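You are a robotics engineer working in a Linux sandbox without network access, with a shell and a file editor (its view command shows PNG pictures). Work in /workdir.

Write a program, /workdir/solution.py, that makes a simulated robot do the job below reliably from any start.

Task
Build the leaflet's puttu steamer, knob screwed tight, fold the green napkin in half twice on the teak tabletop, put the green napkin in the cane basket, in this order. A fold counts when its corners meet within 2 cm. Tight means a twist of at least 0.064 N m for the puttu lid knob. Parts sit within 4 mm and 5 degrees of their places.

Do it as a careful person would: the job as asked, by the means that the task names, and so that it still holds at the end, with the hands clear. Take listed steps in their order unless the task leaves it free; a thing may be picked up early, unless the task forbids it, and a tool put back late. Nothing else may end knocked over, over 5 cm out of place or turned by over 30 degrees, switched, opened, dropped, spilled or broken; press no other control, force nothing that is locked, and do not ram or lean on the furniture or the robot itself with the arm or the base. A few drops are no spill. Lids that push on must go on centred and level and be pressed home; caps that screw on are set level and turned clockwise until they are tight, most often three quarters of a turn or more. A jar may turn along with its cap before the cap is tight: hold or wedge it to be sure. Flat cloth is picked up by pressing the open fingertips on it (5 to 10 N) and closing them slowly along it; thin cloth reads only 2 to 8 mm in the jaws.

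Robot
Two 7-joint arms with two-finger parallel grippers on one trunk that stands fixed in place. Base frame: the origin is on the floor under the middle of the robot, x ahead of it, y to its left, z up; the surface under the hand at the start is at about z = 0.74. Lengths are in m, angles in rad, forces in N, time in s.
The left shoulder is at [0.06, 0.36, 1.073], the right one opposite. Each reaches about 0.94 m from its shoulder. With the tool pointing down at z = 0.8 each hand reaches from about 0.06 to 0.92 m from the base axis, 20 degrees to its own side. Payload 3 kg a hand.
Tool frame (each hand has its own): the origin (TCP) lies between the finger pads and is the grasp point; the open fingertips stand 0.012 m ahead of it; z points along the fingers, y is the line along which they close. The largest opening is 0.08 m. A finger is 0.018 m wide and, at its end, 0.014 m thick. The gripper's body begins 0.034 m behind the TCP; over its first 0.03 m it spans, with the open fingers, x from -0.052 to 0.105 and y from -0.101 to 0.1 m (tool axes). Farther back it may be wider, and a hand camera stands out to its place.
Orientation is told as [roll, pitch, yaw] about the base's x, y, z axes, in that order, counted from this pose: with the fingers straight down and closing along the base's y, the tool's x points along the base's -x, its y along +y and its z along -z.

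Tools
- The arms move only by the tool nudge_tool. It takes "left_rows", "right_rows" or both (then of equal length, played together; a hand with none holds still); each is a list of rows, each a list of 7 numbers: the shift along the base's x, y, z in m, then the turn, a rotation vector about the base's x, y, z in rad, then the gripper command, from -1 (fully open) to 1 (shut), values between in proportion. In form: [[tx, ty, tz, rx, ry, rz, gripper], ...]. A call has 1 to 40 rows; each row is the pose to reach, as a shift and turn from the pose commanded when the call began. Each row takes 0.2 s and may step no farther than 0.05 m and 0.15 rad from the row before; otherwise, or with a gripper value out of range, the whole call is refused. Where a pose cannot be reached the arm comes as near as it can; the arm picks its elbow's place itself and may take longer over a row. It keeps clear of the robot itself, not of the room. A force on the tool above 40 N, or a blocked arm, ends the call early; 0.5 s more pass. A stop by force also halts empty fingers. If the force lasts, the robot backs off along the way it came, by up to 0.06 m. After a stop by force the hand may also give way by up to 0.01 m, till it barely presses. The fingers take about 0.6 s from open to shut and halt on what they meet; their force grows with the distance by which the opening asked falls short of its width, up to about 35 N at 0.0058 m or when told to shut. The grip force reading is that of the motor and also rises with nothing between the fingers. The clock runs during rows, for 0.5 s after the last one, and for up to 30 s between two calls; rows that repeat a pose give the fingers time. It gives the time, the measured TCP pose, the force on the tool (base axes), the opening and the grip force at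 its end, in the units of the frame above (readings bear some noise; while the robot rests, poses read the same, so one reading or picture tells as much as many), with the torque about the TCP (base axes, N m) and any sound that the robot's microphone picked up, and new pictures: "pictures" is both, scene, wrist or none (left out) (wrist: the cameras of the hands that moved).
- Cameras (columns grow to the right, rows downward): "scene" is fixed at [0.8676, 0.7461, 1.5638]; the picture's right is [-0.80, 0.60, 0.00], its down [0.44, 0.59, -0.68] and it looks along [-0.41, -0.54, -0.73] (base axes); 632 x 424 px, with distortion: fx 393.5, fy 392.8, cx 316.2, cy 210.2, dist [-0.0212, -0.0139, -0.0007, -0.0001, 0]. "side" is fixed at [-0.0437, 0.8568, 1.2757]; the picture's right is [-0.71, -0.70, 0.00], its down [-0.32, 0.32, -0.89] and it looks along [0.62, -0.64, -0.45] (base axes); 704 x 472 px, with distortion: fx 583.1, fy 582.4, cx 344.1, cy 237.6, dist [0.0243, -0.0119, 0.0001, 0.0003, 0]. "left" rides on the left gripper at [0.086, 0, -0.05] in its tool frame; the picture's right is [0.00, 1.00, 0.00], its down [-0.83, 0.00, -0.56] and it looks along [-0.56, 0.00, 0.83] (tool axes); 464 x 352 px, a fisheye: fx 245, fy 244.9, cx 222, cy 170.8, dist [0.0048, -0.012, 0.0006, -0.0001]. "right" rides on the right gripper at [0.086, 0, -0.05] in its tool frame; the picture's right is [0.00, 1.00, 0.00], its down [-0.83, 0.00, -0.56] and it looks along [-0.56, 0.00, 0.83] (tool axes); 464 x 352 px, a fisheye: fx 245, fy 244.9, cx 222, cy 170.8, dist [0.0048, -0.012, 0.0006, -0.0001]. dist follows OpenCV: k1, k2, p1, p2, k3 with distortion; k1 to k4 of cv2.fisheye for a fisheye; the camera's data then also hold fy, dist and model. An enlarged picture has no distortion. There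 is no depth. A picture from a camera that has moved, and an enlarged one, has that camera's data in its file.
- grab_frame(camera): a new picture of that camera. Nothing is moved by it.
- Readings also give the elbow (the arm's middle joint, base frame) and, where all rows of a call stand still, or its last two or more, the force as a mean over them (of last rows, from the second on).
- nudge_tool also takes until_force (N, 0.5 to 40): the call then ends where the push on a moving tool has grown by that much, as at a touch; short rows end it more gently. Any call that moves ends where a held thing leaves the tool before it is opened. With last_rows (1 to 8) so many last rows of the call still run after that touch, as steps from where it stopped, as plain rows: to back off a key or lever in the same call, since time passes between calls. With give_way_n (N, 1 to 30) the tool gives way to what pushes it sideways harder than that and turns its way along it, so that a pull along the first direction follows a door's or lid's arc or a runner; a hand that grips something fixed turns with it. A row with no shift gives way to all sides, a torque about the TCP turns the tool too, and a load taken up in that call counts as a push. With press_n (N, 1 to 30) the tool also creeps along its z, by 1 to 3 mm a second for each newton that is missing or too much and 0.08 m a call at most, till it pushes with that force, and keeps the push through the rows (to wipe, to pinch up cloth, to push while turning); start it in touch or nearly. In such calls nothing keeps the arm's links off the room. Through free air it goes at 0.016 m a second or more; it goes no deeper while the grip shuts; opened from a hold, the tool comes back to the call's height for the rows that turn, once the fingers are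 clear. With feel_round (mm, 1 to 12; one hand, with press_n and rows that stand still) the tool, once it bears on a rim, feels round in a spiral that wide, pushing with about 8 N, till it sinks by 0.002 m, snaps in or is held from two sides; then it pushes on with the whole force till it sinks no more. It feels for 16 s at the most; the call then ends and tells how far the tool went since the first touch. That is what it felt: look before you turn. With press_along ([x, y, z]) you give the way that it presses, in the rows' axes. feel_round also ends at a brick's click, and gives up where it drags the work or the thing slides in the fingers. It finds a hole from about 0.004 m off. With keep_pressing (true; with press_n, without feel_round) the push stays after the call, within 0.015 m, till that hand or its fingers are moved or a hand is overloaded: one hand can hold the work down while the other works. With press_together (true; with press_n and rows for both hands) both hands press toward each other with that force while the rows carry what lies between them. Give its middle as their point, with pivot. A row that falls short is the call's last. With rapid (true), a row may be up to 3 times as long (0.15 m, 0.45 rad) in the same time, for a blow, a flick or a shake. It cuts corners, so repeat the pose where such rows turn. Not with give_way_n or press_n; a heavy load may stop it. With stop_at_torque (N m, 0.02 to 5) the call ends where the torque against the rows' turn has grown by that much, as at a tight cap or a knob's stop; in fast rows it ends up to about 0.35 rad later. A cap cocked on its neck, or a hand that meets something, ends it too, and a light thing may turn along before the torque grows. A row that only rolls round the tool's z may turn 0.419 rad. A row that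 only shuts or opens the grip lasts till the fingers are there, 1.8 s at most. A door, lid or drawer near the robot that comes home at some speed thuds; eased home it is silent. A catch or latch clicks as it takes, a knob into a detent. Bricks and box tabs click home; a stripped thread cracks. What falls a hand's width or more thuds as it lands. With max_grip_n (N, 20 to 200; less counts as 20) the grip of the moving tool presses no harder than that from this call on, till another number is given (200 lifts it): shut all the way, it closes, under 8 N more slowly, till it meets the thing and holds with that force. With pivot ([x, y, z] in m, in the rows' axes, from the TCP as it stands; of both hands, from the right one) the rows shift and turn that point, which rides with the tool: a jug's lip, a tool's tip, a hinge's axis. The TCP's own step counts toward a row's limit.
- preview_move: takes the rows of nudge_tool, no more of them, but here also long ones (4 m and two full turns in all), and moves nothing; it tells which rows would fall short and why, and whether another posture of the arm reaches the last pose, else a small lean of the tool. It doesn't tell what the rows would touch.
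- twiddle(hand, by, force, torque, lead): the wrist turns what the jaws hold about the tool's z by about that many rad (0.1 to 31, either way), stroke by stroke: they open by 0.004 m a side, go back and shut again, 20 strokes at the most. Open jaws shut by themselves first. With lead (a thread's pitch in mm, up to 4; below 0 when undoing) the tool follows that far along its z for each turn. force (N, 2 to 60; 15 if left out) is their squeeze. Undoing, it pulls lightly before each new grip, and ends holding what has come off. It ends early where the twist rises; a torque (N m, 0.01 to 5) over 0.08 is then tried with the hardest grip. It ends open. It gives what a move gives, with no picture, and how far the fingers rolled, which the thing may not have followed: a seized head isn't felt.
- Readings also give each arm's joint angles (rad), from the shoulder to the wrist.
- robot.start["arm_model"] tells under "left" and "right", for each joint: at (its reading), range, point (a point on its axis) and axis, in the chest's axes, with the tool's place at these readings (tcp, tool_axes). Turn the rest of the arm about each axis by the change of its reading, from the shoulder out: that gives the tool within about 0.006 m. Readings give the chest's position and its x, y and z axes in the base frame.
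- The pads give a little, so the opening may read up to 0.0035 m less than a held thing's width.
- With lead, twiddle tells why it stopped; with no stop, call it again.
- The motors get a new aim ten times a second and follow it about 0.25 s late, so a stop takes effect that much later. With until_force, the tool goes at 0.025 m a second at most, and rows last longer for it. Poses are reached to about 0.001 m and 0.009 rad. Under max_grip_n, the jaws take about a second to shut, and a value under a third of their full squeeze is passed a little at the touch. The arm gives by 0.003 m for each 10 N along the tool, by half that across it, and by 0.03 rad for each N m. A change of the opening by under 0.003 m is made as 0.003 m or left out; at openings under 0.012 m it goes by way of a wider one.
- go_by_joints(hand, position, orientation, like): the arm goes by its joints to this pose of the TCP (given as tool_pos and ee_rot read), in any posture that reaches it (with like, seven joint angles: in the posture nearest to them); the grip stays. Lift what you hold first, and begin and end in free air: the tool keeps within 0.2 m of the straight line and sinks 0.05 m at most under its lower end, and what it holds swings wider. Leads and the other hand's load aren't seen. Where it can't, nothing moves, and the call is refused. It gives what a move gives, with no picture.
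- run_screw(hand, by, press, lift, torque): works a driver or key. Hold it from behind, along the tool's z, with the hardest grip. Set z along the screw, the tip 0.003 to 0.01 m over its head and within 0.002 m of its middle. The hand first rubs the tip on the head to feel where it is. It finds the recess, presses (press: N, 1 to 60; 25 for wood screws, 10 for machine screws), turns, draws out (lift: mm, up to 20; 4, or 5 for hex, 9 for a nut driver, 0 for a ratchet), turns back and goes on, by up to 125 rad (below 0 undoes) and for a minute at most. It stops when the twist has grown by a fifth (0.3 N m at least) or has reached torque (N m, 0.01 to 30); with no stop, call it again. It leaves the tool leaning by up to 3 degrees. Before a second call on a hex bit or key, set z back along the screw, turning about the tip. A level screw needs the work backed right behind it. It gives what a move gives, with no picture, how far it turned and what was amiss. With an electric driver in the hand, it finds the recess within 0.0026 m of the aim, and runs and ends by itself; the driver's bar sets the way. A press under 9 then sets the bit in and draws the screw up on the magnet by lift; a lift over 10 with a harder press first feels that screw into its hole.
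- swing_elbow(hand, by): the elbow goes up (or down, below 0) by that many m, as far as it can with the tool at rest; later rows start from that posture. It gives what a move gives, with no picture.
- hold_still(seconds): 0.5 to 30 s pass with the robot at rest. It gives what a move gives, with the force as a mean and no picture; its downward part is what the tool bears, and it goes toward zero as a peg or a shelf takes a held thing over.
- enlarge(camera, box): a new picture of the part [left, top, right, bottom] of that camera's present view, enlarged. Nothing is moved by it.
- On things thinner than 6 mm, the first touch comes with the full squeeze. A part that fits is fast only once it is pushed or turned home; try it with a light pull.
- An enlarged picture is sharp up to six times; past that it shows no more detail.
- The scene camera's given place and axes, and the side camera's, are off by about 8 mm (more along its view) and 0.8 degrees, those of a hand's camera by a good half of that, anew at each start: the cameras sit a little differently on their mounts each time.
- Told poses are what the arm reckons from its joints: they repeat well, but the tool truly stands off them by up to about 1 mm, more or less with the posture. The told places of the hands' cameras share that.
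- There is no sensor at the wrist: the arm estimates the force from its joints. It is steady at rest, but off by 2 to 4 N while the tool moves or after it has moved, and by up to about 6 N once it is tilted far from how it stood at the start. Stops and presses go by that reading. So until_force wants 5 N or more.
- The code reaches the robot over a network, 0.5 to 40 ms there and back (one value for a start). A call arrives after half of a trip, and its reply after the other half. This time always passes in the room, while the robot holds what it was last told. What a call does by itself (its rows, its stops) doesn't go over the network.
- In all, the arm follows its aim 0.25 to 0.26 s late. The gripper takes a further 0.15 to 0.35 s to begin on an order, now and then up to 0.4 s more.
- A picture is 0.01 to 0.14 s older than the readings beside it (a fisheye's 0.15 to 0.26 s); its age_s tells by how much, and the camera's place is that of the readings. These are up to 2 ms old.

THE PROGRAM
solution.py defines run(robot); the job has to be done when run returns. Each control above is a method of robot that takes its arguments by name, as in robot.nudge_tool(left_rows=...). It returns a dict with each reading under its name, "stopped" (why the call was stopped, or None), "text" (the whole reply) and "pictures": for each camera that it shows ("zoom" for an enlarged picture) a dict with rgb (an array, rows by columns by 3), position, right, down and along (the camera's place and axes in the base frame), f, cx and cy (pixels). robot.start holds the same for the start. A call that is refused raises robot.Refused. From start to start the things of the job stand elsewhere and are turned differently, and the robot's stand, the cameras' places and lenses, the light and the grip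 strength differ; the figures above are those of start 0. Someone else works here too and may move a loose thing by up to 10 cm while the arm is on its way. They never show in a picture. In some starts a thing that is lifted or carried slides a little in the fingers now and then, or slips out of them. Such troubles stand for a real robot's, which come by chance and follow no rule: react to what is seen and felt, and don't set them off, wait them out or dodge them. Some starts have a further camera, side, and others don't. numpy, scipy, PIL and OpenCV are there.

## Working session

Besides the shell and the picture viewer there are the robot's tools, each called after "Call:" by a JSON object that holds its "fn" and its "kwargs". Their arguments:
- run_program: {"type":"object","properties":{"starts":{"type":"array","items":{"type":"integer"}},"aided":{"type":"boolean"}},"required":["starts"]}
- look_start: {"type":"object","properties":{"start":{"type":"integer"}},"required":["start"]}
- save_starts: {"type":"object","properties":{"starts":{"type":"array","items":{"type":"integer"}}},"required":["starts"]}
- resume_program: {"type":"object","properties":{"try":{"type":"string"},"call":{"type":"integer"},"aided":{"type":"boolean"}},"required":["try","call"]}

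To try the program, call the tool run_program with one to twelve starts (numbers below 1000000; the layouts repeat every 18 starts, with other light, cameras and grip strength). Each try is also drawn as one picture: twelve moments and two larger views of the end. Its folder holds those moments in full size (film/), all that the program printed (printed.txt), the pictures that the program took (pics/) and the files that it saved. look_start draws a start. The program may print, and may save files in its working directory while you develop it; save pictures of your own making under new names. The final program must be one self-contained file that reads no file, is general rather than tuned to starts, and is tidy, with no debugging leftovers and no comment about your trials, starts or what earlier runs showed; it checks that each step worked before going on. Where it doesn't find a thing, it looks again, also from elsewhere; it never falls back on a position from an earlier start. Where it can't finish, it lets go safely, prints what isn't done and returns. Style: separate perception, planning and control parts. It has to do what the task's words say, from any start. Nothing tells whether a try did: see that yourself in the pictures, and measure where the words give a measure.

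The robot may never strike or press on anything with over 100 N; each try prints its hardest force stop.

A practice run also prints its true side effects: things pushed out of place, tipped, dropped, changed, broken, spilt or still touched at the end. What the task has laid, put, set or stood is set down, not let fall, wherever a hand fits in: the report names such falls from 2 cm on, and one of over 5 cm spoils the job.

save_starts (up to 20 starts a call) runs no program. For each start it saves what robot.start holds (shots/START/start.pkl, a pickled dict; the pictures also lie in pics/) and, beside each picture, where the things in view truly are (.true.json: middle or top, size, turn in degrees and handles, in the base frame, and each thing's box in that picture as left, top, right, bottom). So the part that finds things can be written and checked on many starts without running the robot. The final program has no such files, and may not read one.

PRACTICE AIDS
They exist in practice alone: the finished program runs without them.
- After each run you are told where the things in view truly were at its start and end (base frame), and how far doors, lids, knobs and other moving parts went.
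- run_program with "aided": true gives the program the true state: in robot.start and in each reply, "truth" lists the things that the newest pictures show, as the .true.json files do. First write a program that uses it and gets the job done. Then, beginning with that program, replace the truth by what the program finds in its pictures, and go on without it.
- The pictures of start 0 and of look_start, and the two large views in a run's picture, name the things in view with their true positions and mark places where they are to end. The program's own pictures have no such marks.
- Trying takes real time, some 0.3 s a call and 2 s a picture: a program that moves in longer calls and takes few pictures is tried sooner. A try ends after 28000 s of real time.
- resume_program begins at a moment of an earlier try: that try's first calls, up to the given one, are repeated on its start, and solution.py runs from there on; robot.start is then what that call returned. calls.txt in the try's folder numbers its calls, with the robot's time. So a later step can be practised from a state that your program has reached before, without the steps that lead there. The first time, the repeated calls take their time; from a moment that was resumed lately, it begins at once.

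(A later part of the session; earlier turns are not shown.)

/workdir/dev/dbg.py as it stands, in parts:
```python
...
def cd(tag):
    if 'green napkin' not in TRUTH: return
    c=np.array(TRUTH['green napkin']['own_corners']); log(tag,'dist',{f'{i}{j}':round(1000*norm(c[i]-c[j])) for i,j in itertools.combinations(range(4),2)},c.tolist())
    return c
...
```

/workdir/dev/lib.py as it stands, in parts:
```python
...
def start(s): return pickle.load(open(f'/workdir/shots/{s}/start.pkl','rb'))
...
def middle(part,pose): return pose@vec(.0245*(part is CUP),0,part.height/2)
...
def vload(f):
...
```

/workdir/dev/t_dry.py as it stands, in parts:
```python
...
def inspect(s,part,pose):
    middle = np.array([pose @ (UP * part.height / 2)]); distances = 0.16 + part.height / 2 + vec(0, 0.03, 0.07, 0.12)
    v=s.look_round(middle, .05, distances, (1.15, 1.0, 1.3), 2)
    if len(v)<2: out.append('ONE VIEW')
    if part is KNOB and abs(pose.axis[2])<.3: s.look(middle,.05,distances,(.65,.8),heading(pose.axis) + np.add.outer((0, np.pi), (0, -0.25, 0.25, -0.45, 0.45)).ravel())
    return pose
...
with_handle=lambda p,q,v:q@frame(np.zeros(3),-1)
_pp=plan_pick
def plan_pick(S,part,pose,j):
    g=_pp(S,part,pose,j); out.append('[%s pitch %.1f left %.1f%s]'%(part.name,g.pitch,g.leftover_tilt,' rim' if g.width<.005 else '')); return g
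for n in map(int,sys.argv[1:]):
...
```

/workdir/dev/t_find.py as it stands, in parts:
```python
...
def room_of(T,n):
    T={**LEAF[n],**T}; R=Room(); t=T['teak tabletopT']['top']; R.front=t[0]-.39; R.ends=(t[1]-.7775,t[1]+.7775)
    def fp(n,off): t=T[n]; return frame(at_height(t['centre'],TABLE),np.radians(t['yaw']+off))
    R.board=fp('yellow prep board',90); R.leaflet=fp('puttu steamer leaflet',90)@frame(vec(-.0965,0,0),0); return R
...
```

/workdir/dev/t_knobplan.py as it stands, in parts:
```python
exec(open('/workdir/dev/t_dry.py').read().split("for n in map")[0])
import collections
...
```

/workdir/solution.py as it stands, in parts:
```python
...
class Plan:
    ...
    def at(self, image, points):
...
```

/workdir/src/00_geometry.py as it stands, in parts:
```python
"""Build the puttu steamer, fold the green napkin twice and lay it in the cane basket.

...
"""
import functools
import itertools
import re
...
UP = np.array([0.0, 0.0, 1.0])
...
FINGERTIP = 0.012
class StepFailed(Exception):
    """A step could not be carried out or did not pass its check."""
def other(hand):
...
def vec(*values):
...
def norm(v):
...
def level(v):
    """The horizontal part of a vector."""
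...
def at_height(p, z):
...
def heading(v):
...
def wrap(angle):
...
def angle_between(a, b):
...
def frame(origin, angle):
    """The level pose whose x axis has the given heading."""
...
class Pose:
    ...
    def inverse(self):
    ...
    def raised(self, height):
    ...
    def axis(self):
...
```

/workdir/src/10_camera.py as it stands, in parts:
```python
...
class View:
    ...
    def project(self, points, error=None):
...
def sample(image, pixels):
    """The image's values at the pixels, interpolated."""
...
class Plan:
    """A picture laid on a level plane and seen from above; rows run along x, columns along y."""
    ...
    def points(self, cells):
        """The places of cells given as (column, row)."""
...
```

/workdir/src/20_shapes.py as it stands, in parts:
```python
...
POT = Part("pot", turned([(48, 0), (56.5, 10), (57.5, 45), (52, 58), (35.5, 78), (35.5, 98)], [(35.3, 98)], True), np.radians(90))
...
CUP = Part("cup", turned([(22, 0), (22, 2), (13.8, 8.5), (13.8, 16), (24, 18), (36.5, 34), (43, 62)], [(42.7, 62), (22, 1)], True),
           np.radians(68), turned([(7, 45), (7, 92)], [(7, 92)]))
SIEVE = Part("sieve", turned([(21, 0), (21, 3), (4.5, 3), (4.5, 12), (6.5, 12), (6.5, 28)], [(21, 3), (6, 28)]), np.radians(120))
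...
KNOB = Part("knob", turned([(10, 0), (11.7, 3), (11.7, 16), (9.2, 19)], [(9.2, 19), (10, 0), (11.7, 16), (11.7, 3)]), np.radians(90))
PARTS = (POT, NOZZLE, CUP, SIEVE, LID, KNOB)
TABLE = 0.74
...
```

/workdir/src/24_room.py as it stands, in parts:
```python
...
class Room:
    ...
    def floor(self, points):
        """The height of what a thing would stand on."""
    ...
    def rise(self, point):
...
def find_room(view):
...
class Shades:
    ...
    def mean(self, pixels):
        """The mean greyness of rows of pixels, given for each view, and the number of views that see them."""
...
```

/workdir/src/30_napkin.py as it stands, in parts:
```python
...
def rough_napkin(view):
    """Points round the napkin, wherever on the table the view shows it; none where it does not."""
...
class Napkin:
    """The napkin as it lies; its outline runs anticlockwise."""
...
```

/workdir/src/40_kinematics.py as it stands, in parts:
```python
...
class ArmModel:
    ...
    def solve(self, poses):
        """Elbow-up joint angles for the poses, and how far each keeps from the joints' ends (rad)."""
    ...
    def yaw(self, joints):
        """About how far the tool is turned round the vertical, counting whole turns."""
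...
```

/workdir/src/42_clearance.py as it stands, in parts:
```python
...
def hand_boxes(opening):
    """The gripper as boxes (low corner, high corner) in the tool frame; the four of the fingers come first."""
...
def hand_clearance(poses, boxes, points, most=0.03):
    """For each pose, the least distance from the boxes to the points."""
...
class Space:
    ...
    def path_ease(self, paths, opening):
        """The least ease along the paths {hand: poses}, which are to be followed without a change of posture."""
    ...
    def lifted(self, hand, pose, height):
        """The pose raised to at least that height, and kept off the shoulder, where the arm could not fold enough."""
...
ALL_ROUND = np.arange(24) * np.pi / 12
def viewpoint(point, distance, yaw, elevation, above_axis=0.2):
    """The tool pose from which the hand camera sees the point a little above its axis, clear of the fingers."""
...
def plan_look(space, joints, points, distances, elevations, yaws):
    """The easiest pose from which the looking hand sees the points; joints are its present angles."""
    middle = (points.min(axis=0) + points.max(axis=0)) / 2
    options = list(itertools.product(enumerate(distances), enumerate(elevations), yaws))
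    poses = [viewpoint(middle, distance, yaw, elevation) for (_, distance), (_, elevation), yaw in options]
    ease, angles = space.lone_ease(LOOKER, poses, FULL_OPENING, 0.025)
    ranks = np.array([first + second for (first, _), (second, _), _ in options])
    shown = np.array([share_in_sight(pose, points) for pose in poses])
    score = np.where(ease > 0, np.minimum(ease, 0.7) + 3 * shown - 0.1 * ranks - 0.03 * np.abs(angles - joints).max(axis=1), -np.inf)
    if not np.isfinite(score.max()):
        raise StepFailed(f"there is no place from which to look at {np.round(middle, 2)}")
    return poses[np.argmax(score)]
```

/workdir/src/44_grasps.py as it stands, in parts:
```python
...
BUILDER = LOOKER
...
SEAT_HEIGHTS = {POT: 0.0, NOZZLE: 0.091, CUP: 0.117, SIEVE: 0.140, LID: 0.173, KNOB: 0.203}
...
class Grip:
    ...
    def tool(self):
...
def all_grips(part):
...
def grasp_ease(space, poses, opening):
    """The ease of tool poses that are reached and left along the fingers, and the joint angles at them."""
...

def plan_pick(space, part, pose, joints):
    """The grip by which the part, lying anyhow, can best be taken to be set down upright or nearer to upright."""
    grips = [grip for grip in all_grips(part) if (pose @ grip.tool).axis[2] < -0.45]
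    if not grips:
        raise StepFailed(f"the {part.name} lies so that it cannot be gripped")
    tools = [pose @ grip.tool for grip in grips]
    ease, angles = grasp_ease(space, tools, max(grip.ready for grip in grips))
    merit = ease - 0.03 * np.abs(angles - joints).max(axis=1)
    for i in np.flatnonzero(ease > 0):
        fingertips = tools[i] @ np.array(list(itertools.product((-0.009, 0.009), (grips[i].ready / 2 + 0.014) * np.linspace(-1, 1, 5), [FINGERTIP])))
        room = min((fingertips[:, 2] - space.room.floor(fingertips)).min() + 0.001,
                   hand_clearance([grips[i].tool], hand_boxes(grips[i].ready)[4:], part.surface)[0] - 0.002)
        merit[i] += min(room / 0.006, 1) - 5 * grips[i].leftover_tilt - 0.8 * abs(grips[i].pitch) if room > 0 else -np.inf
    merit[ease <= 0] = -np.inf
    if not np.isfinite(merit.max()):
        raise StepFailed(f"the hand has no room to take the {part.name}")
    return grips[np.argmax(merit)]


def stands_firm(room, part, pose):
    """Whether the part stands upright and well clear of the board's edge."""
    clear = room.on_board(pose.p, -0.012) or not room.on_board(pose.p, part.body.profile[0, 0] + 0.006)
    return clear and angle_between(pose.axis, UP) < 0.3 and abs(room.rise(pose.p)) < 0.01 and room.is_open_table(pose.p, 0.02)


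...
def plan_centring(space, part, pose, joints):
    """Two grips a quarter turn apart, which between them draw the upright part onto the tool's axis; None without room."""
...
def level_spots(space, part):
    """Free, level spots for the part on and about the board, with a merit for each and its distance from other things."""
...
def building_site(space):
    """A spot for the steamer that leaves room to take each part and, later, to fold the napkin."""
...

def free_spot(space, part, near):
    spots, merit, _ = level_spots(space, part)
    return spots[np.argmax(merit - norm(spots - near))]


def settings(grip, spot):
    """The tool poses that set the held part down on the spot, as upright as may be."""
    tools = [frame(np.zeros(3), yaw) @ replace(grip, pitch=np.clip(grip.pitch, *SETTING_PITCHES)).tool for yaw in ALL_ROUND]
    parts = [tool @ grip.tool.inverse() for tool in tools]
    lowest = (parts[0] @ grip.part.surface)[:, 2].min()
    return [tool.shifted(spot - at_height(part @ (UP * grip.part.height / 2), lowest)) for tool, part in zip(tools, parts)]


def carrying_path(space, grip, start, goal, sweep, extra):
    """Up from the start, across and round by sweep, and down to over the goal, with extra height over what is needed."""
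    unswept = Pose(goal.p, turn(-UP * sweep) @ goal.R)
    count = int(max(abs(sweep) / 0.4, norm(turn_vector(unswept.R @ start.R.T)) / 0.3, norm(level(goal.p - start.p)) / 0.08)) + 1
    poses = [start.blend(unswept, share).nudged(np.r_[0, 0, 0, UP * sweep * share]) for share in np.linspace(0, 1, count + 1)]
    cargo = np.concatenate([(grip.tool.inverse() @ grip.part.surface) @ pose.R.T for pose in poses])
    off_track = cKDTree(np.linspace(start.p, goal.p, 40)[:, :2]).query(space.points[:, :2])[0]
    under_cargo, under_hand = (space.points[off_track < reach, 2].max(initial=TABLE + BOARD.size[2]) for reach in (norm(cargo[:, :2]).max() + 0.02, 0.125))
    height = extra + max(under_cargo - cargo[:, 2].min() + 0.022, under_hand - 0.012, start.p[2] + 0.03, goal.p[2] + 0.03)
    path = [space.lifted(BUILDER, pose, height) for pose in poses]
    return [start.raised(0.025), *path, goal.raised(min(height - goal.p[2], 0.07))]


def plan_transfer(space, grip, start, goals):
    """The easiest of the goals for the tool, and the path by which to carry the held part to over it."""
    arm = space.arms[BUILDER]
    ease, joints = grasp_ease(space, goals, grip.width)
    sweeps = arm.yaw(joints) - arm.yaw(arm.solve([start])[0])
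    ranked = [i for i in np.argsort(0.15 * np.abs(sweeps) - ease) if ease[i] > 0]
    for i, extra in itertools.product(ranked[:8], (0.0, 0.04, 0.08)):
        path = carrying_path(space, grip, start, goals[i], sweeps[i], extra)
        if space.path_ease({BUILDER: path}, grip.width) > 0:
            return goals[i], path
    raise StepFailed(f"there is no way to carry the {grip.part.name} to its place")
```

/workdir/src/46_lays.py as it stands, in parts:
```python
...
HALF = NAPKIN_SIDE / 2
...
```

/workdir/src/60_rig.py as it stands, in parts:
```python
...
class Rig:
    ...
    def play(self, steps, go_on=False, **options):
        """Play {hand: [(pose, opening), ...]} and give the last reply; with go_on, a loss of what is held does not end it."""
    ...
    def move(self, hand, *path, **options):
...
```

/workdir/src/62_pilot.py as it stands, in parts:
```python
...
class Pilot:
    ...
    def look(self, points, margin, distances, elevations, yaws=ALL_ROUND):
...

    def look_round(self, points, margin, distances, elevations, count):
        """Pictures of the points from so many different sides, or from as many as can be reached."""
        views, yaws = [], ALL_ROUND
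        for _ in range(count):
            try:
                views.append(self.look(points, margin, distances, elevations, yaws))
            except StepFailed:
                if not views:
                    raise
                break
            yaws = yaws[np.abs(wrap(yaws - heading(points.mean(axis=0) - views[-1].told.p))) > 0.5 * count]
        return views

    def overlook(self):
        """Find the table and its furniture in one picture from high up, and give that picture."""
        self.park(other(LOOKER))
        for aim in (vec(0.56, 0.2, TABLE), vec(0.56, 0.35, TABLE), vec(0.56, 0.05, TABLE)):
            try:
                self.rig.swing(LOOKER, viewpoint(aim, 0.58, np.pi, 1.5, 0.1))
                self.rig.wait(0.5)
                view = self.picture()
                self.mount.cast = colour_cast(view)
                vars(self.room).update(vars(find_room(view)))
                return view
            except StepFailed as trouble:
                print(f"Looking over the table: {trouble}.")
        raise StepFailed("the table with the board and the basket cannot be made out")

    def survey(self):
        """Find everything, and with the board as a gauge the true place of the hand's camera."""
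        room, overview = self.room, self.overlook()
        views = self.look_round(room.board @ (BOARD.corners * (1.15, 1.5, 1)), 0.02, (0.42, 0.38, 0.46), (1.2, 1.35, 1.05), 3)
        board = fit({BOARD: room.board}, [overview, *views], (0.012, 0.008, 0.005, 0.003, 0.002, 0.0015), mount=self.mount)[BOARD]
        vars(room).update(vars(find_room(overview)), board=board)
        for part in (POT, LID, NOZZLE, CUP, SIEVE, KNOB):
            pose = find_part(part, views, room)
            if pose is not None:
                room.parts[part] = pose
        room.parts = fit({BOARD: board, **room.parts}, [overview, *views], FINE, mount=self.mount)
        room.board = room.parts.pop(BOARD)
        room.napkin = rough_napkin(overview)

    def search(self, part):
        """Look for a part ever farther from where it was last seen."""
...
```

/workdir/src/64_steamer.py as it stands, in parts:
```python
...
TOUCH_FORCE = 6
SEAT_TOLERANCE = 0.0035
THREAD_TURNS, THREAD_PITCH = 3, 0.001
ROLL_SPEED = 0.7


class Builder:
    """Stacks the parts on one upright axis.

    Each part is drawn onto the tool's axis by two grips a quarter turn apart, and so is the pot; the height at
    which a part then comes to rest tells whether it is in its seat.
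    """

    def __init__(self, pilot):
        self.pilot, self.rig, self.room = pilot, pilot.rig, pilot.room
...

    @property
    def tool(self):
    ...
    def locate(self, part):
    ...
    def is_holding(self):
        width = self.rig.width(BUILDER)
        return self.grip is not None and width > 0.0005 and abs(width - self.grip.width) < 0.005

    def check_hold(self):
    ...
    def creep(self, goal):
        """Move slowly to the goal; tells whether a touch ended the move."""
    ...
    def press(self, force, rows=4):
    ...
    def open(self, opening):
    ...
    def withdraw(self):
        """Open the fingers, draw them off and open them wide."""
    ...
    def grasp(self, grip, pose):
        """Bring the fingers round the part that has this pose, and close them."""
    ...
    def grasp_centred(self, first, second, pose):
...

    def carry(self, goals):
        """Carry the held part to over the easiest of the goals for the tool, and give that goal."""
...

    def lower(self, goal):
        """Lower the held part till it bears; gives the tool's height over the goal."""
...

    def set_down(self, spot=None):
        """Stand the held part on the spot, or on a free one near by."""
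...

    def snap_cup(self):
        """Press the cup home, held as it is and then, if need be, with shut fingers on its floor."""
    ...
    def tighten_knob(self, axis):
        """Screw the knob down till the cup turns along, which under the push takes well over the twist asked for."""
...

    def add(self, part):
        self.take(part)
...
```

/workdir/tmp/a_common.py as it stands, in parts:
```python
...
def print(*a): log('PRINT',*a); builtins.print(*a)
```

```bash
cd /workdir; grep -B1 "left the tool" runs/04[1-4]_*/trace.txt | cut -c1-260; grep -l "left the tool" runs/*/log.txt | tr '\n' ' '
```

```text
runs/044_start112/trace.txt-#224 t=356.1 nudge_tool play follow<glide<move<carry<set_down {'left_rows': 2} l p [0.5923, 0.3202, 0.8025] r [0.009, 0.012, 0.783] w 0.012 gf 38.6 F [-0.3, 0.3, -2.5] 
runs/044_start112/trace.txt:#225 t=357.4 nudge_tool play follow<glide<move<carry<set_down {'left_rows': 11} l p [0.5756, 0.3266, 0.8848] r [0.002, 0.007, 0.783] w 0.0 gf 30.3 F [0.2, -0.1, -0.6] stopped in row 4 (left hand): the held thing left the tool; the c
--
runs/044_start112/trace.txt-#318 t=488.3 nudge_tool play jaws<close<close<grasp<relocate {'left_rows': 2} l p [0.3007, 0.4472, 0.7671] r [0.001, 0.398, 0.267] w 0.0223 gf 38.9 F [0.6, 0.8, -1.2] 
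runs/044_start112/trace.txt:#319 t=489.6 nudge_tool play follow<glide<move<carry<set_down {'left_rows': 2} l p [0.3007, 0.4475, 0.792] r [0.001, 0.398, 0.267] w 0.0 gf 30.3 F [1.0, -0.4, -1.2] stopped in row 2 (left hand): the held thing left the tool; the com
--
runs/044_start112/trace.txt-#336 t=516.5 nudge_tool play follow<glide<move<carry<set_down {'left_rows': 2} l p [0.3004, 0.4433, 0.7913] r [0.002, 0.398, 0.259] w 0.0223 gf 39.2 F [0.0, 0.3, -1.1] 
runs/044_start112/trace.txt:#337 t=518.1 nudge_tool play follow<glide<move<carry<set_down {'left_rows': 8} l p [0.4344, 0.4924, 0.7976] r [0.0, 0.408, 0.256] w 0.0 gf 28.1 F [0.0, 0.3, -0.7] stopped in row 7 (left hand): the held thing left the tool; the comma
--
runs/044_start112/trace.txt-#412 t=640.4 nudge_tool play follow<glide<move<carry<set_down {'left_rows': 2} l p [0.36, 0.6682, 0.7838] r [-0.047, -0.398, -2.883] w 0.0225 gf 38.9 F [0.7, 0.3, -2.4] 
runs/044_start112/trace.txt:#413 t=644.8 nudge_tool play follow<glide<move<carry<set_down {'left_rows': 24} l p [0.3612, 0.6572, 0.8335] r [0.053, 0.49, -1.131] w 0.0 gf 30.5 F [0.0, -0.7, -0.3] stopped in row 20 (left hand): the held thing left the tool; the 
--
runs/044_start117/trace.txt-#183 t=280.6 nudge_tool play follow<glide<move<carry<add {'left_rows': 2} l p [0.6238, 0.5652, 0.8115] r [0.0, 0.0, -0.26] w 0.015 gf 0.0 F [1.0, -0.3, -0.6] 
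runs/044_start117/trace.txt:#184 t=281.1 nudge_tool play follow<glide<move<carry<add {'left_rows': 19} l p [0.6238, 0.5654, 0.8356] r [0.002, -0.004, -0.26] w 0.0 gf 27.8 F [-1.0, -1.5, -0.9] stopped in row 1 (left hand): the held thing left the tool; the comm
--
runs/044_start125/trace.txt-#182 t=292.5 nudge_tool play follow<glide<move<carry<set_down {'left_rows': 18} l p [0.4497, 0.4492, 0.8603] r [-0.005, -0.004, 0.257] w 0.0174 gf 35.0 F [-0.2, 0.5, -1.6] 
runs/044_start125/trace.txt:#183 t=294.5 nudge_tool play follow<creep<lower<lower<set_down {'left_rows': 14, 'until_force': 6} l p [0.4502, 0.4492, 0.8347] r [-0.003, -0.004, 0.257] w 0.0 gf 27.5 F [-0.5, 0.0, 0.0] stopped in row 7 (left hand): the held thing 
runs/022_start9/log.txt runs/024_start16/log.txt runs/028_start4/log.txt runs/033_start9/log.txt runs/034_start2/log.txt runs/037_start9/log.txt runs/044_start112/log.txt runs/044_start117/log.txt runs/044_start125/log.txt 
```

```bash
cd /workdir; python3 - <<'E'
s=open('src/44_grasps.py').read()
a=s.index("def plan_pick("); b=s.index("def stands_firm(")
s=s[:a]+'''def ranked_grips(space, part, pose, joints):
    """The grips by which the part, lying anyhow, can be taken; first those that let it be set down nearest to upright."""
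    grips = [grip for grip in all_grips(part) if (pose @ grip.tool).axis[2] < -0.45]
    if not grips:
        return []
    tools = [pose @ grip.tool for grip in grips]
    ease, angles = grasp_ease(space, tools, max(grip.ready for grip in grips))
    merit = ease - 0.03 * np.abs(angles - joints).max(axis=1)
    for i in np.flatnonzero(ease > 0):
        fingertips = tools[i] @ np.array(list(itertools.product((-0.009, 0.009), (grips[i].ready / 2 + 0.014) * np.linspace(-1, 1, 5), [FINGERTIP])))
        room = min((fingertips[:, 2] - space.room.floor(fingertips)).min() + 0.001,
                   hand_clearance([grips[i].tool], hand_boxes(grips[i].ready)[4:], part.surface)[0] - 0.002)
        merit[i] += min(room / 0.006, 1) - 5 * grips[i].leftover_tilt - 0.8 * abs(grips[i].pitch) if room > 0 else -np.inf
    return [grips[i] for i in np.argsort(-merit) if ease[i] > 0 and np.isfinite(merit[i])]


'''+s[b:]
a=s.index("def free_spot("); b=s.index("def settings(")
s=s[:a]+'''def free_spots(space, part, near):
    """A few good spots for the part, well apart from each other."""
    spots, merit, _ = level_spots(space, part)
    chosen = []
    for spot in spots[np.argsort(norm(spots - near) - merit)]:
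        if len(chosen) < 3 and all(norm(spot - earlier) > 0.06 for earlier in chosen):
            chosen.append(spot)
    return chosen


'''+s[b:]
s=s.replace("return [start.raised(0.025), *path,","return [space.lifted(BUILDER, start, start.p[2] + 0.025), *path,")
a=s.index("def plan_transfer(")
s=s[:a]+'''def plan_transfer(space, grip, start, goals):
    """The easiest of the goals for the tool, and the path by which to carry the held part to over it; None if there is none."""
    arm = space.arms[BUILDER]
    ease, joints = grasp_ease(space, goals, grip.width)
    sweeps = arm.yaw(joints) - arm.yaw(arm.solve([start])[0])
    ranked = [i for i in np.argsort(0.25 * np.abs(sweeps) - ease) if ease[i] > 0]
    for extra, i in itertools.product((0.0, 0.06), ranked[:14]):
        path = carrying_path(space, grip, start, goals[i], sweeps[i], extra)
        if space.path_ease({BUILDER: path}, grip.width) > 0:
            return goals[i], path
    return None


def plan_setting_down(space, grip, start, spots=None):
    """The transfer of the held part to one of the spots, or to a free one near by."""
    spots = free_spots(space, grip.part, start.p) if spots is None else spots
    return next(filter(None, (plan_transfer(space, grip, start, settings(grip, spot)) for spot in spots)), None)


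def plan_relocation(space, part, pose, joints, spots=None):
    """A grip, and the transfer with it, that stand the part on a level spot as upright as may be."""
    for grip in ranked_grips(space, part, pose, joints)[:12]:
        transfer = plan_setting_down(space, grip, pose @ grip.tool, spots)
        if transfer:
            return grip, transfer
    raise StepFailed(f"the hand has no room to take the {part.name}")
'''
open('src/44_grasps.py','w').write(s)

s=open('src/64_steamer.py').read()
s=s.replace('''    Each part is drawn onto the tool's axis by two grips a quarter turn apart, and so is the pot; the height at
    which a part then comes to rest tells whether it is in its seat.''','''    Each part is drawn onto the tool's axis by two grips a quarter turn apart; the height at which it then comes
    to rest on the stack tells whether it is in its seat.''')
s=s.replace('''        return self.grip is not None and width > 0.0005 and abs(width - self.grip.width) < 0.005
''','''        return self.grip is not None and width > 0.0005 and abs(width - self.grip.width) < (0.0025 if self.grip.part is KNOB else 0.005)
''')
a=s.index("    def carry(self, goals):"); b=s.index("    def lower(self")
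s=s[:a]+'''    def carry(self, path):
        part = self.grip.part
        try:
            self.rig.move(BUILDER, path[0], speed=0.06)
            self.check_hold()
            self.rig.move(BUILDER, *path[1:], within=0.001, speed=0.16, spin=ROLL_SPEED)
        finally:
            self.room.parts[part] = self.tool @ self.grip.tool.inverse()
        self.check_hold()

'''+s[b:]
a=s.index("    def set_down(self"); b=s.index("    def snap_cup(self")
s=s[:a]+'''    def set_down(self, goal, path):
        self.carry(path)
        self.lower(goal)
        self.withdraw()

    def clear_hand(self):
        """After a mishap: set down what is still held, on a free spot or else right below, and take the hand away."""
        if self.is_holding():
            try:
                transfer = plan_setting_down(self.pilot.space([self.grip.part]), self.grip, self.tool)
                if transfer:
                    return self.set_down(*transfer)
            except StepFailed as trouble:
                print(f"Setting a part down: {trouble}.")
        if self.is_holding():
            self.creep(Pose(at_height(self.tool.p, TABLE), self.tool.R))
        self.withdraw()

    def relocate(self, part, pose, spots=None):
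        grip, transfer = plan_relocation(self.pilot.space([part]), part, pose, self.joints, spots)
        self.grasp(grip, pose)
        self.set_down(*transfer)

    def take(self, part):
        """End up holding the part upright and on the tool's axis."""
        for _ in range(MOST_REGRIPS):
            pose = self.locate(part)
            grips = stands_firm(self.room, part, pose) and plan_centring(self.pilot.space([part]), part, pose, self.joints)
            if grips:
                return self.grasp_centred(*grips, pose)
            self.relocate(part, pose)
        raise StepFailed(f"the {part.name} could not be stood upright")

    def note_axis(self, point):
        """Take the steamer's axis to run through the point."""
        self.foot = at_height(point, self.room.floor(point))
        for part in self.stack:
            self.room.parts[part] = frame(self.foot + UP * SEAT_HEIGHTS[part], heading(self.room.parts[part].R[:, 0]))

    def check_stack(self):
        """See how much of the steamer stands, and where."""
        while self.stack:
            top = CUP if self.stack[-1] is SIEVE else self.stack[-1]
            pose = self.pilot.locate(top)
            in_seat = angle_between(pose.axis, UP) < 0.2 and abs(self.room.rise(pose.p) - SEAT_HEIGHTS[top]) < 0.012
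            if in_seat and is_building_site(self.pilot.space(PARTS[:len(self.stack) + 1]), pose.p, top is POT):
                return self.note_axis(pose @ (UP * top.body.rims[0, 1]))
            del self.stack[self.stack.index(top):]

    def stand_pot(self):
        self.relocate(POT, self.locate(POT), [building_site(self.pilot.space([POT]))])
        self.stack = [POT]
        self.check_stack()

'''+s[b:]
a=s.index("    def add(self, part):")
s=s[:a]+'''    def seat(self, goal):
        """Lower the held part into its seat, feeling round for it if the part comes to rest on a rim."""
        height = self.lower(goal)
        if SEAT_TOLERANCE < height < 0.012:
            self.rig.play({BUILDER: [(self.tool, self.grip.asked)] * 3}, press_n=8, feel_round=4)
            self.press(TOUCH_FORCE, 3)
            height = self.tool.p[2] - goal.p[2]
            self.note_axis(self.tool.p)
        self.check_hold()
        if abs(height) > SEAT_TOLERANCE:
            raise StepFailed(f"the {self.grip.part.name} came to rest {1000 * height:.0f} mm off the height of its seat")

    def add(self, part):
        self.take(part)
        goals = settings(self.grip, self.foot + UP * (SEAT_HEIGHTS[part] + {CUP: 0.001, KNOB: THREAD_TURNS * THREAD_PITCH}.get(part, 0.0)))
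        space = self.pilot.space([part])
        transfer = part is KNOB and plan_transfer(space, self.grip, self.tool, [Pose(goals[0].p, self.last_setting.R)])
        transfer = transfer or plan_transfer(space, self.grip, self.tool, goals)
        if not transfer:
            raise StepFailed(f"there is no way to carry the {part.name} to the steamer")
        self.last_setting, path = transfer
        self.carry(path)
        self.seat(self.last_setting)
        if part is KNOB:
            self.tighten_knob(self.tool.p)
        else:
            if part is CUP:
                self.snap_cup()
            self.withdraw()
        self.stack.append(part)

    def recover(self, part):
        """Get the part off the steamer, and see how much of that still stands."""
        self.clear_hand()
        pose = self.pilot.locate(part)
        if self.room.rise(pose.p) > 0.06:
            self.relocate(part, pose)
        if self.foot is not None and norm(level(pose.p - self.foot)) < 0.15 or self.reached_stack:
            self.check_stack()

    def build(self):
        mishaps, troubled = 0, None
        while len(self.stack) < len(PARTS):
            part = troubled or PARTS[len(self.stack)]
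            try:
                if troubled:
                    self.recover(part)
                    troubled = None
                elif part is POT:
                    self.stand_pot()
                else:
                    self.add(part)
            except StepFailed as trouble:
                print(f"Building the steamer: {trouble}.")
                mishaps, troubled = mishaps + 1, part
                if mishaps > MOST_MISHAPS:
                    self.clear_hand()
                    raise


'''
s=s.replace('''        if self.foot is not None and norm(level(pose.p - self.foot)) < 0.15 or self.reached_stack:
            self.check_stack()
''','''        self.check_stack()
''')
s=s.replace("ROLL_SPEED = 0.7\n","ROLL_SPEED = 0.7\nMOST_REGRIPS, MOST_MISHAPS = 6, 14\n")
s=s.replace("is_building_site(self.pilot.space(PARTS[:len(self.stack) + 1]), pose.p, top is POT)","(top is not POT or stands_firm(self.room, POT, pose))")
open('src/64_steamer.py','w').write(s)

s=open('src/62_pilot.py').read()
a=s.index("    def look_round("); b=s.index("    def overlook(")
s=s[:a]+'''    def look_round(self, points, margin, distances, elevations, count):
        """Pictures of the points from so many sides, as far apart as can be reached, so that the camera's errors cancel."""
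        views = [self.look(points, margin, distances, elevations)]
        for apart in (2.9, 2.3, 1.5, 1.5, 1.0)[2 * (count > 2):]:
            taken = np.array([heading(points.mean(axis=0) - view.told.p) for view in views])
            if len(views) < count:
                with contextlib.suppress(StepFailed):
                    views.append(self.look(points, margin, distances, elevations, ALL_ROUND[np.abs(wrap(ALL_ROUND[:, None] - taken)).min(axis=1) > apart]))
        return views

'''+s[b:]
s=s.replace('''        vars(room).update(vars(find_room(overview)), board=board)
''','''        vars(room).update(vars(find_room(overview)), board=board, napkin=rough_napkin(overview))
''').replace('''        room.napkin = rough_napkin(overview)
''','''        for part in PARTS:
            if part not in room.parts:
                room.parts[part] = self.search(part)
''')
open('src/62_pilot.py','w').write(s)
s=open('src/00_geometry.py').read()
s=s.replace("import functools\n","import contextlib\nimport functools\n")
open('src/00_geometry.py','w').write(s)
s=open('src/42_clearance.py').read()
s=s.replace('''    poses = [viewpoint(middle, distance, yaw, elevation) for (_, distance), (_, elevation), yaw in options]
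''','''    poses = [viewpoint(middle, distance, yaw, elevation) for (_, distance), (_, elevation), yaw in options]
    if not poses:
        raise StepFailed("there is no side left from which to look")
''')
open('src/42_clearance.py','w').write(s)
for f in ('dev/t_dry.py',):
    s=open(f).read()
    s=s.replace('''_pp=plan_pick
def plan_pick(S,part,pose,j):
    g=_pp(S,part,pose,j);''','''_pp=plan_relocation
def plan_relocation(S,part,pose,j,spots=None):
    g,tr=_pp(S,part,pose,j,spots);''').replace("else '')); return g","else '')); return g,tr")
    s=s.replace("    if len(v)<2: out.append('ONE VIEW')","    out.append('%d'%np.degrees(abs(wrap(heading(middle[0]-v[0].told.p)-heading(middle[0]-v[-1].told.p)))))")
    open(f,'w').write(s)
E
(timeout 550 python3 dev/t_dry.py 19 20 21 22 23 26 > tmp/o1.txt 2>&1 & timeout 550 python3 dev/t_dry.py 28 30 31 32 33 35 > tmp/o2.txt 2>&1; wait); cat tmp/o1.txt tmp/o2.txt | cut -c1-250
(timeout 500 python3 dev/t_knobplan.py 0 19 20 21 22 23 26 > tmp/o1.txt 2>&1 & timeout 500 python3 dev/t_knobplan.py 0 28 30 31 32 33 35 > tmp/o2.txt 2>&1; wait); cat tmp/o1.txt tmp/o2.txt | grep -A1 -E "EXC|Tak|Trace"| cut -c1-200
```

```text
19 robot 280 s cpu 4 s site [0.438  0.8289 0.74  ] 180 [pot pitch 0.0 left 0.0] 180 180 180 180 [sieve pitch 0.0 left 0.0] 135 180 180
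20 robot 273 s cpu 4 s site [0.56   0.7239 0.74  ] 180 [pot pitch 0.0 left 0.0] 180 179 [nozzle pitch 0.0 left 0.0] 180 180 135 180 135
21 robot 292 s cpu 5 s site [0.394  0.7322 0.74  ] 179 [pot pitch 0.0 left 0.0] 180 180 [nozzle pitch 0.3 left 0.0] 180 180 179 180 [lid pitch 0.0 left 0.0] 180 180
22 robot 339 s cpu 6 s site [0.522  0.7649 0.74  ] 180 [pot pitch 0.0 left 0.0] 180 135 [nozzle pitch 0.4 left 0.0] 180 180 [cup pitch 0.0 left 0.0 rim] 180 180 [sieve pitch 0.0 left 0.0] 179 180 180 [knob pitch 0.4 left 0.0] 180
23 robot 276 s cpu 4 s site [0.488  0.8096 0.74  ] 180 [pot pitch 0.0 left 0.0] 180 180 [nozzle pitch 0.0 left 0.0] 179 180 180 180 180
26 robot 402 s cpu 7 s site [0.59   0.7548 0.74  ] 180 [pot pitch 0.0 left 0.0] 180 180 [nozzle pitch 0.0 left 0.0] 180 135 [cup pitch 0.0 left 0.0 rim] 180 179 [sieve pitch 0.0 left 0.0] 180 180 [lid pitch 0.0 left 0.0] 180 179 [knob pitch 2.9 left 
28 robot 259 s cpu 4 s site [0.392  0.8613 0.74  ] 180 [pot pitch 0.0 left 0.0] 180 179 135 180 180 180
30 robot 339 s cpu 6 s site [0.502  0.7313 0.74  ] 180 [pot pitch 0.0 left 0.0] 180 134 [nozzle pitch 0.4 left 0.0] 134 180 [cup pitch 0.0 left 0.0] 179 180 [sieve pitch 0.0 left 0.0] 179 135 60 [knob pitch 0.7 left 0.0] 179
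31 robot 348 s cpu 6 s site [0.512  0.7717 0.74  ] 180 [pot pitch 0.0 left 0.0] 180 179 [nozzle pitch -0.2 left 0.0] 180 179 [cup pitch 0.0 left 0.0 rim] 179 179 180 180 [knob pitch 1.5 left 0.8] 180 [knob pitch -0.9 left 0.5] 180
32 robot 292 s cpu 5 s site [0.44   0.8525 0.74  ] 180 [pot pitch 0.0 left 0.0] 180 180 [nozzle pitch -0.1 left 0.0] 180 180 [cup pitch 0.0 left 0.0] 180 180 135 179
33 robot 311 s cpu 6 s site [0.42   0.8353 0.74  ] 179 [pot pitch 0.0 left 0.0] 180 180 [nozzle pitch 0.4 left 0.0] 179 179 [cup pitch 0.0 left 0.0 rim] 179 180 [sieve pitch 0.0 left 0.0] 179 179 180
35 robot 345 s cpu 6 s site [0.34   0.8338 0.74  ] 179 [pot pitch 0.0 left 0.0] 180 179 [nozzle pitch 0.3 left 0.0] 179 180 [cup pitch 0.6 left 0.0 rim] 179 179 [sieve pitch 0.0 left 0.0] 179 180 135 [knob pitch 0.4 left 0.0] 180
```

```bash
cd /workdir; for d in runs/034_* runs/028_*; do echo $d $(ls $d/n*.png 2>/dev/null | wc -l); done; cat dev/tile.py; python3 dev/tile.py 7 224 $(for s in runs/034_*; do ls $s/n*.png | head -7; n=$(ls $s/n*.png | head -7 | wc -l); for i in $(seq $n 6); do ls $s/n*.png | tail -1; done; done)
```

```text
runs/034_start0 9
runs/034_start1 9
runs/034_start11 9
runs/034_start13 16
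runs/034_start16 8
runs/034_start2 9
runs/034_start3 18
runs/034_start4 18
runs/034_start5 9
runs/034_start6 9
runs/034_start7 9
runs/034_start9 9
runs/028_start0 0
runs/028_start1 0
runs/028_start13 0
runs/028_start16 0
runs/028_start2 0
runs/028_start3 0
runs/028_start4 0
runs/028_start9 0
#!/usr/bin/env python3
import sys,cv2,numpy as np,os
cols=int(sys.argv[1]); W=int(sys.argv[2]); fs=[f for f in sys.argv[3:] if os.path.exists(f)]
ims=[]; cv2.imwrite('/workdir/tmp/a.png',np.zeros((8,8,3),np.uint8))
if not fs: sys.exit('no files')
for f in fs:
    im=cv2.imread(f); h,w=im.shape[:2]; im=cv2.resize(im,(W,int(h*W/w)),interpolation=cv2.INTER_AREA if W<w else cv2.INTER_CUBIC)
    cv2.putText(im,os.path.basename(f)[:-4],(4,16),0,.5,(255,255,0),1); ims.append(im)
rows=[]
for i in range(0,len(ims),cols):
    r=ims[i:i+cols]; H=max(x.shape[0] for x in r)
    r=[np.pad(x,((0,H-x.shape[0]),(0,0),(0,0))) for x in r]; r+=[np.zeros_like(r[0])]*(cols-len(r)); rows.append(np.hstack(r))
cv2.imwrite('/workdir/tmp/a.png',np.vstack(rows))
```

View /workdir/tmp/a.png

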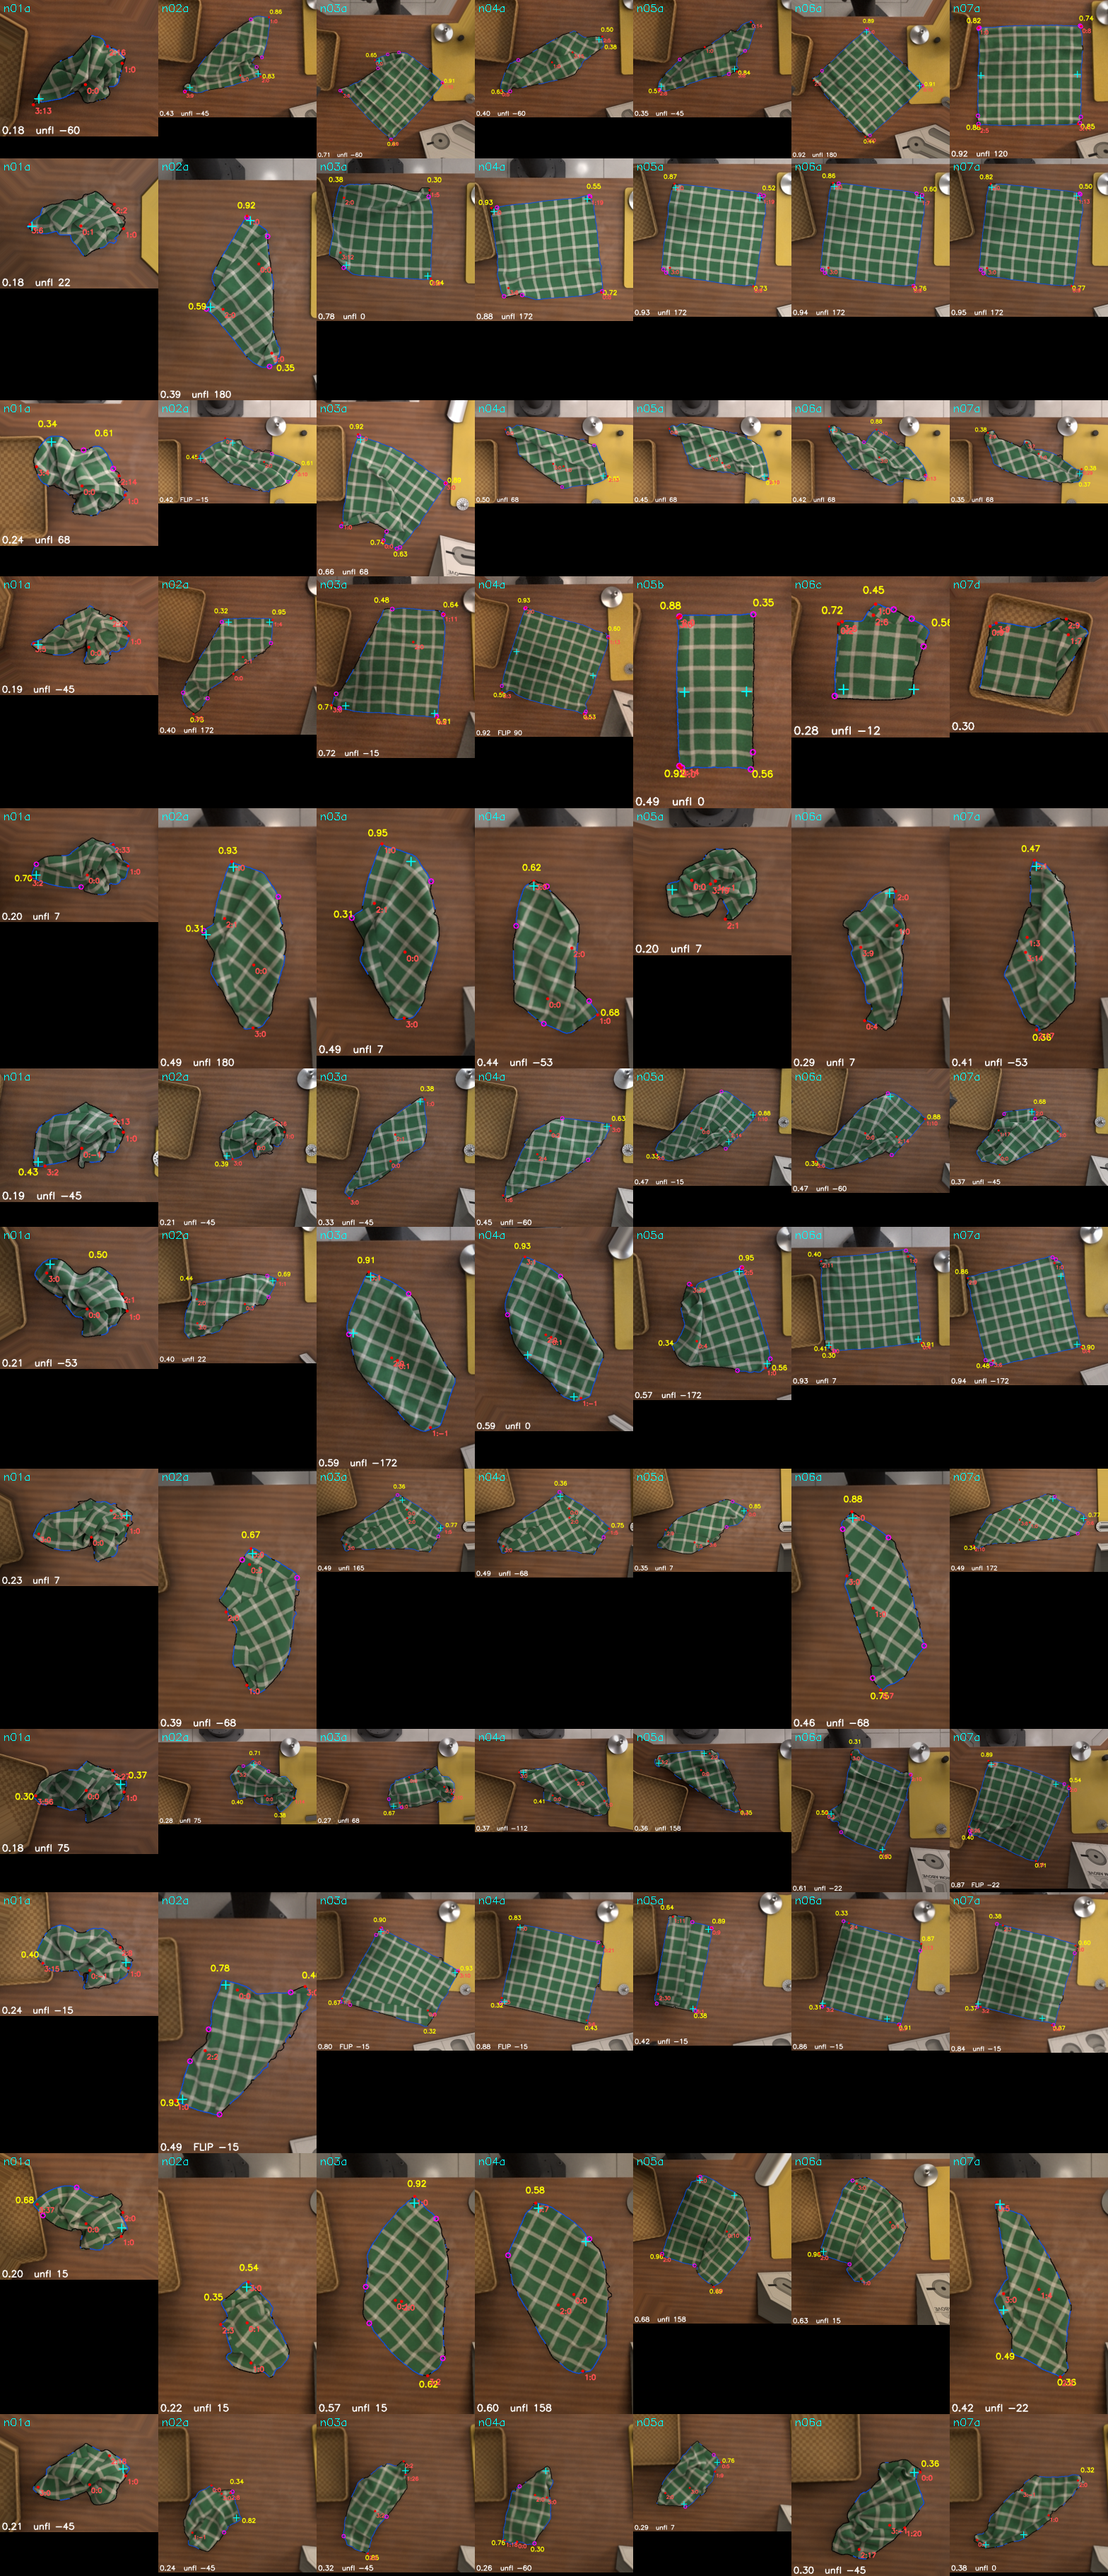

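```bash
cd /workdir; cat > tmp/sheet.py <<'E'
PLAID_PERIOD = 0.05
SQUARE = np.array([(1, -1), (1, 1), (-1, 1), (-1, -1)])


class Sheet:
    """A napkin that lies about flat, measured by its plaid.

    Cloth coordinates run along the stripes from their middle crossing. `shortfall` tells, for points all round
    the hem, how much cloth is missing there because it is turned over or under.
    """

    def __init__(self, napkin):
        plan, wave = napkin.plan, 2 * np.pi / PLAID_PERIOD
        points, weights = plan.grid[napkin.mask][::11], napkin.stripes[napkin.mask][::11]
        angles = np.radians(np.arange(180))
        strength = np.abs((weights - weights.mean()) @ np.exp(1j * wave * points[:, :2] @ [np.cos(angles), np.sin(angles)]))
        self.frame = frame(napkin.middle, angles[np.argmax(strength[:90] + strength[90:])])
        self.steps = np.arange(-0.23, 0.23, 0.002)
        local = np.dstack([*np.meshgrid(self.steps, self.steps, indexing="ij"), np.zeros((len(self.steps),) * 2)])
        stripes = plan.at(napkin.stripes, self.frame @ local)
        self.warp = np.zeros_like(local)
        for axis, along in enumerate(((1, 9), (9, 1))):
            phases = ndimage.gaussian_filter(ndimage.grey_opening(stripes, along) * np.exp(-1j * wave * local[..., axis]), 8, truncate=8)
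            self.warp[..., axis] = (np.angle(phases.sum()) + np.angle(phases / phases.sum())) / wave
        outline = self.frame.inverse() @ napkin.outline
        outline = (outline + self.warp_at(outline))[:, :2]
        middles = []
        for axis in (0, 1):
            reaches = vec(*(np.percentile(way * outline[way * outline[:, axis] > np.abs(outline[:, 1 - axis]), axis], 80) for way in (1, -1)))
            middles.append(min((-0.005, 0.005), key=lambda shift: np.sqrt(np.abs(reaches - (HALF + shift, HALF - shift))).sum()))
        self.centre = np.array(middles)
        self.reaches = reaches
        self.seen = cKDTree(outline - self.centre)

    def warp_at(self, local):
        cells = np.clip(np.round((local[..., :2] - self.steps[0]) / 0.002).astype(int), 0, len(self.steps) - 1)
        return self.warp[cells[..., 0], cells[..., 1]]

    def place(self, coordinates):
        """Where the cloth with these coordinates, counted from the napkin's middle, lies or would lie if it were flat."""
        local = np.insert(self.centre + coordinates, 2, 0.0, axis=-1)
        return self.frame @ (local - self.warp_at(local - self.warp_at(local)))

    def shortfall(self, coordinates):
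        return self.seen.query(coordinates)[0]
E
cat > dev/t_sheet.py <<'E'
import sys; sys.path.insert(0,'dev')
from lib import *
exec(open('tmp/sheet.py').read())
ims=[]; n=0
for f in sorted(glob.glob('runs/03[4-5]_*/n*.vw')):
    v=vload(f); T=v.truth; c=np.array(T['green napkin']['own_corners']); front=T['teak tabletopT']['top'][0]-.39
    d=[norm(c[i]-c[j]) for i,j in ((0,2),(1,3))]
    if min(d)<.43: continue
    N=Napkin(Plan(v,c.min(0)-.09,c.max(0)+.09,TABLE+.002),front)
    if N.share<.8: continue
    t0=time.time(); S=Sheet(N); ideal=S.place(SQUARE*HALF); k=[np.argmin(norm(ideal-x)) for x in c]
    print(f[5:-3].ljust(20),'%.2f'%N.share,np.round(S.reaches*1000),' | '.join('s%2.0f d%2.0f z%2.0f'%(1000*S.shortfall(SQUARE[j]*HALF),1000*norm(level(ideal[j]-x)),1000*x[2]-741) for j,x in zip(k,c)))
    if n%3==0 and len(ims)<32:
      for j,x in zip(k,c):
        P=Plan(v,ideal[j]-.05,ideal[j]+.05,TABLE+.002,.0005); im=sample(v.rgb,v.project(P.grid))[:200,:200,::-1].copy(); im=cv2.resize(im,(195,195)); I=lambda p:tuple(np.round(P.cells(p)*195/200).astype(int))
        cv2.circle(im,I(ideal[j]),3,(255,255,0),-1); cv2.circle(im,I(x),3,(0,0,255),-1); cv2.putText(im,'s%.0f z%.0f'%(1000*S.shortfall(SQUARE[j]*HALF),1000*x[2]-741),(3,15),0,.5,(255,255,255),1); ims.append(im)
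    n+=1
ims+=[0*ims[0]]*(-len(ims)%8); cv2.imwrite('tmp/a.png',np.vstack([np.hstack(ims[i:i+8]) for i in range(0,len(ims),8)]))
E
python3 dev/t_sheet.py
```

```text
034_start0/n06a      0.91 [199. 167.] s 9 d10 z15 | s 5 d33 z 0 | s22 d32 z 0 | s22 d42 z10
034_start0/n07a      0.92 [198. 173.] s 9 d32 z 8 | s10 d32 z 0 | s 8 d 7 z 5 | s10 d17 z11
034_start13/n04a     0.91 [172. 194.] s 2 d34 z11 | s14 d32 z13 | s 5 d16 z 0 | s12 d11 z 3
034_start3/n06a      0.93 [198. 174.] s 8 d 1 z 4 | s23 d44 z 0 | s16 d22 z11 | s16 d24 z 0
034_start3/n09a      0.91 [198. 173.] s 5 d 1 z 7 | s23 d38 z 0 | s11 d23 z11 | s20 d52 z 0
034_start3/n15a      0.94 [199. 173.] s 3 d 5 z10 | s28 d46 z 0 | s 8 d14 z 9 | s22 d51 z 0
034_start5/n07a      0.87 [172. 189.] s33 d52 z25 | s19 d44 z 0 | s12 d29 z 0 | s12 d21 z 0
034_start5/n09a      0.87 [199. 125.] s 2 d32 z 3 | s 6 d16 z24 | s60 d41 z22 | s72 d93 z15
034_start6/n04a      0.88 [200. 153.] s 8 d13 z21 | s 4 d34 z 0 | s25 d47 z 5 | s25 d39 z 6
034_start6/n06a      0.85 [169. 197.] s15 d29 z 7 | s13 d23 z13 | s23 d47 z 4 | s21 d42 z 2
034_start6/n07a      0.84 [171. 167.] s15 d25 z 6 | s15 d24 z 0 | s22 d46 z 3 | s23 d43 z 2
034_start6/n08a      0.84 [172. 169.] s17 d26 z 5 | s14 d24 z 0 | s22 d46 z 3 | s24 d45 z 2
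034_start9/n09a      0.89 [168. 190.] s23 d37 z 1 | s31 d55 z 7 | s 8 d 9 z 0 | s 6 d32 z 3
035_start3/n01a      0.93 [197. 174.] s10 d 2 z 4 | s22 d35 z 0 | s 8 d 8 z 6 | s16 d23 z 0
```

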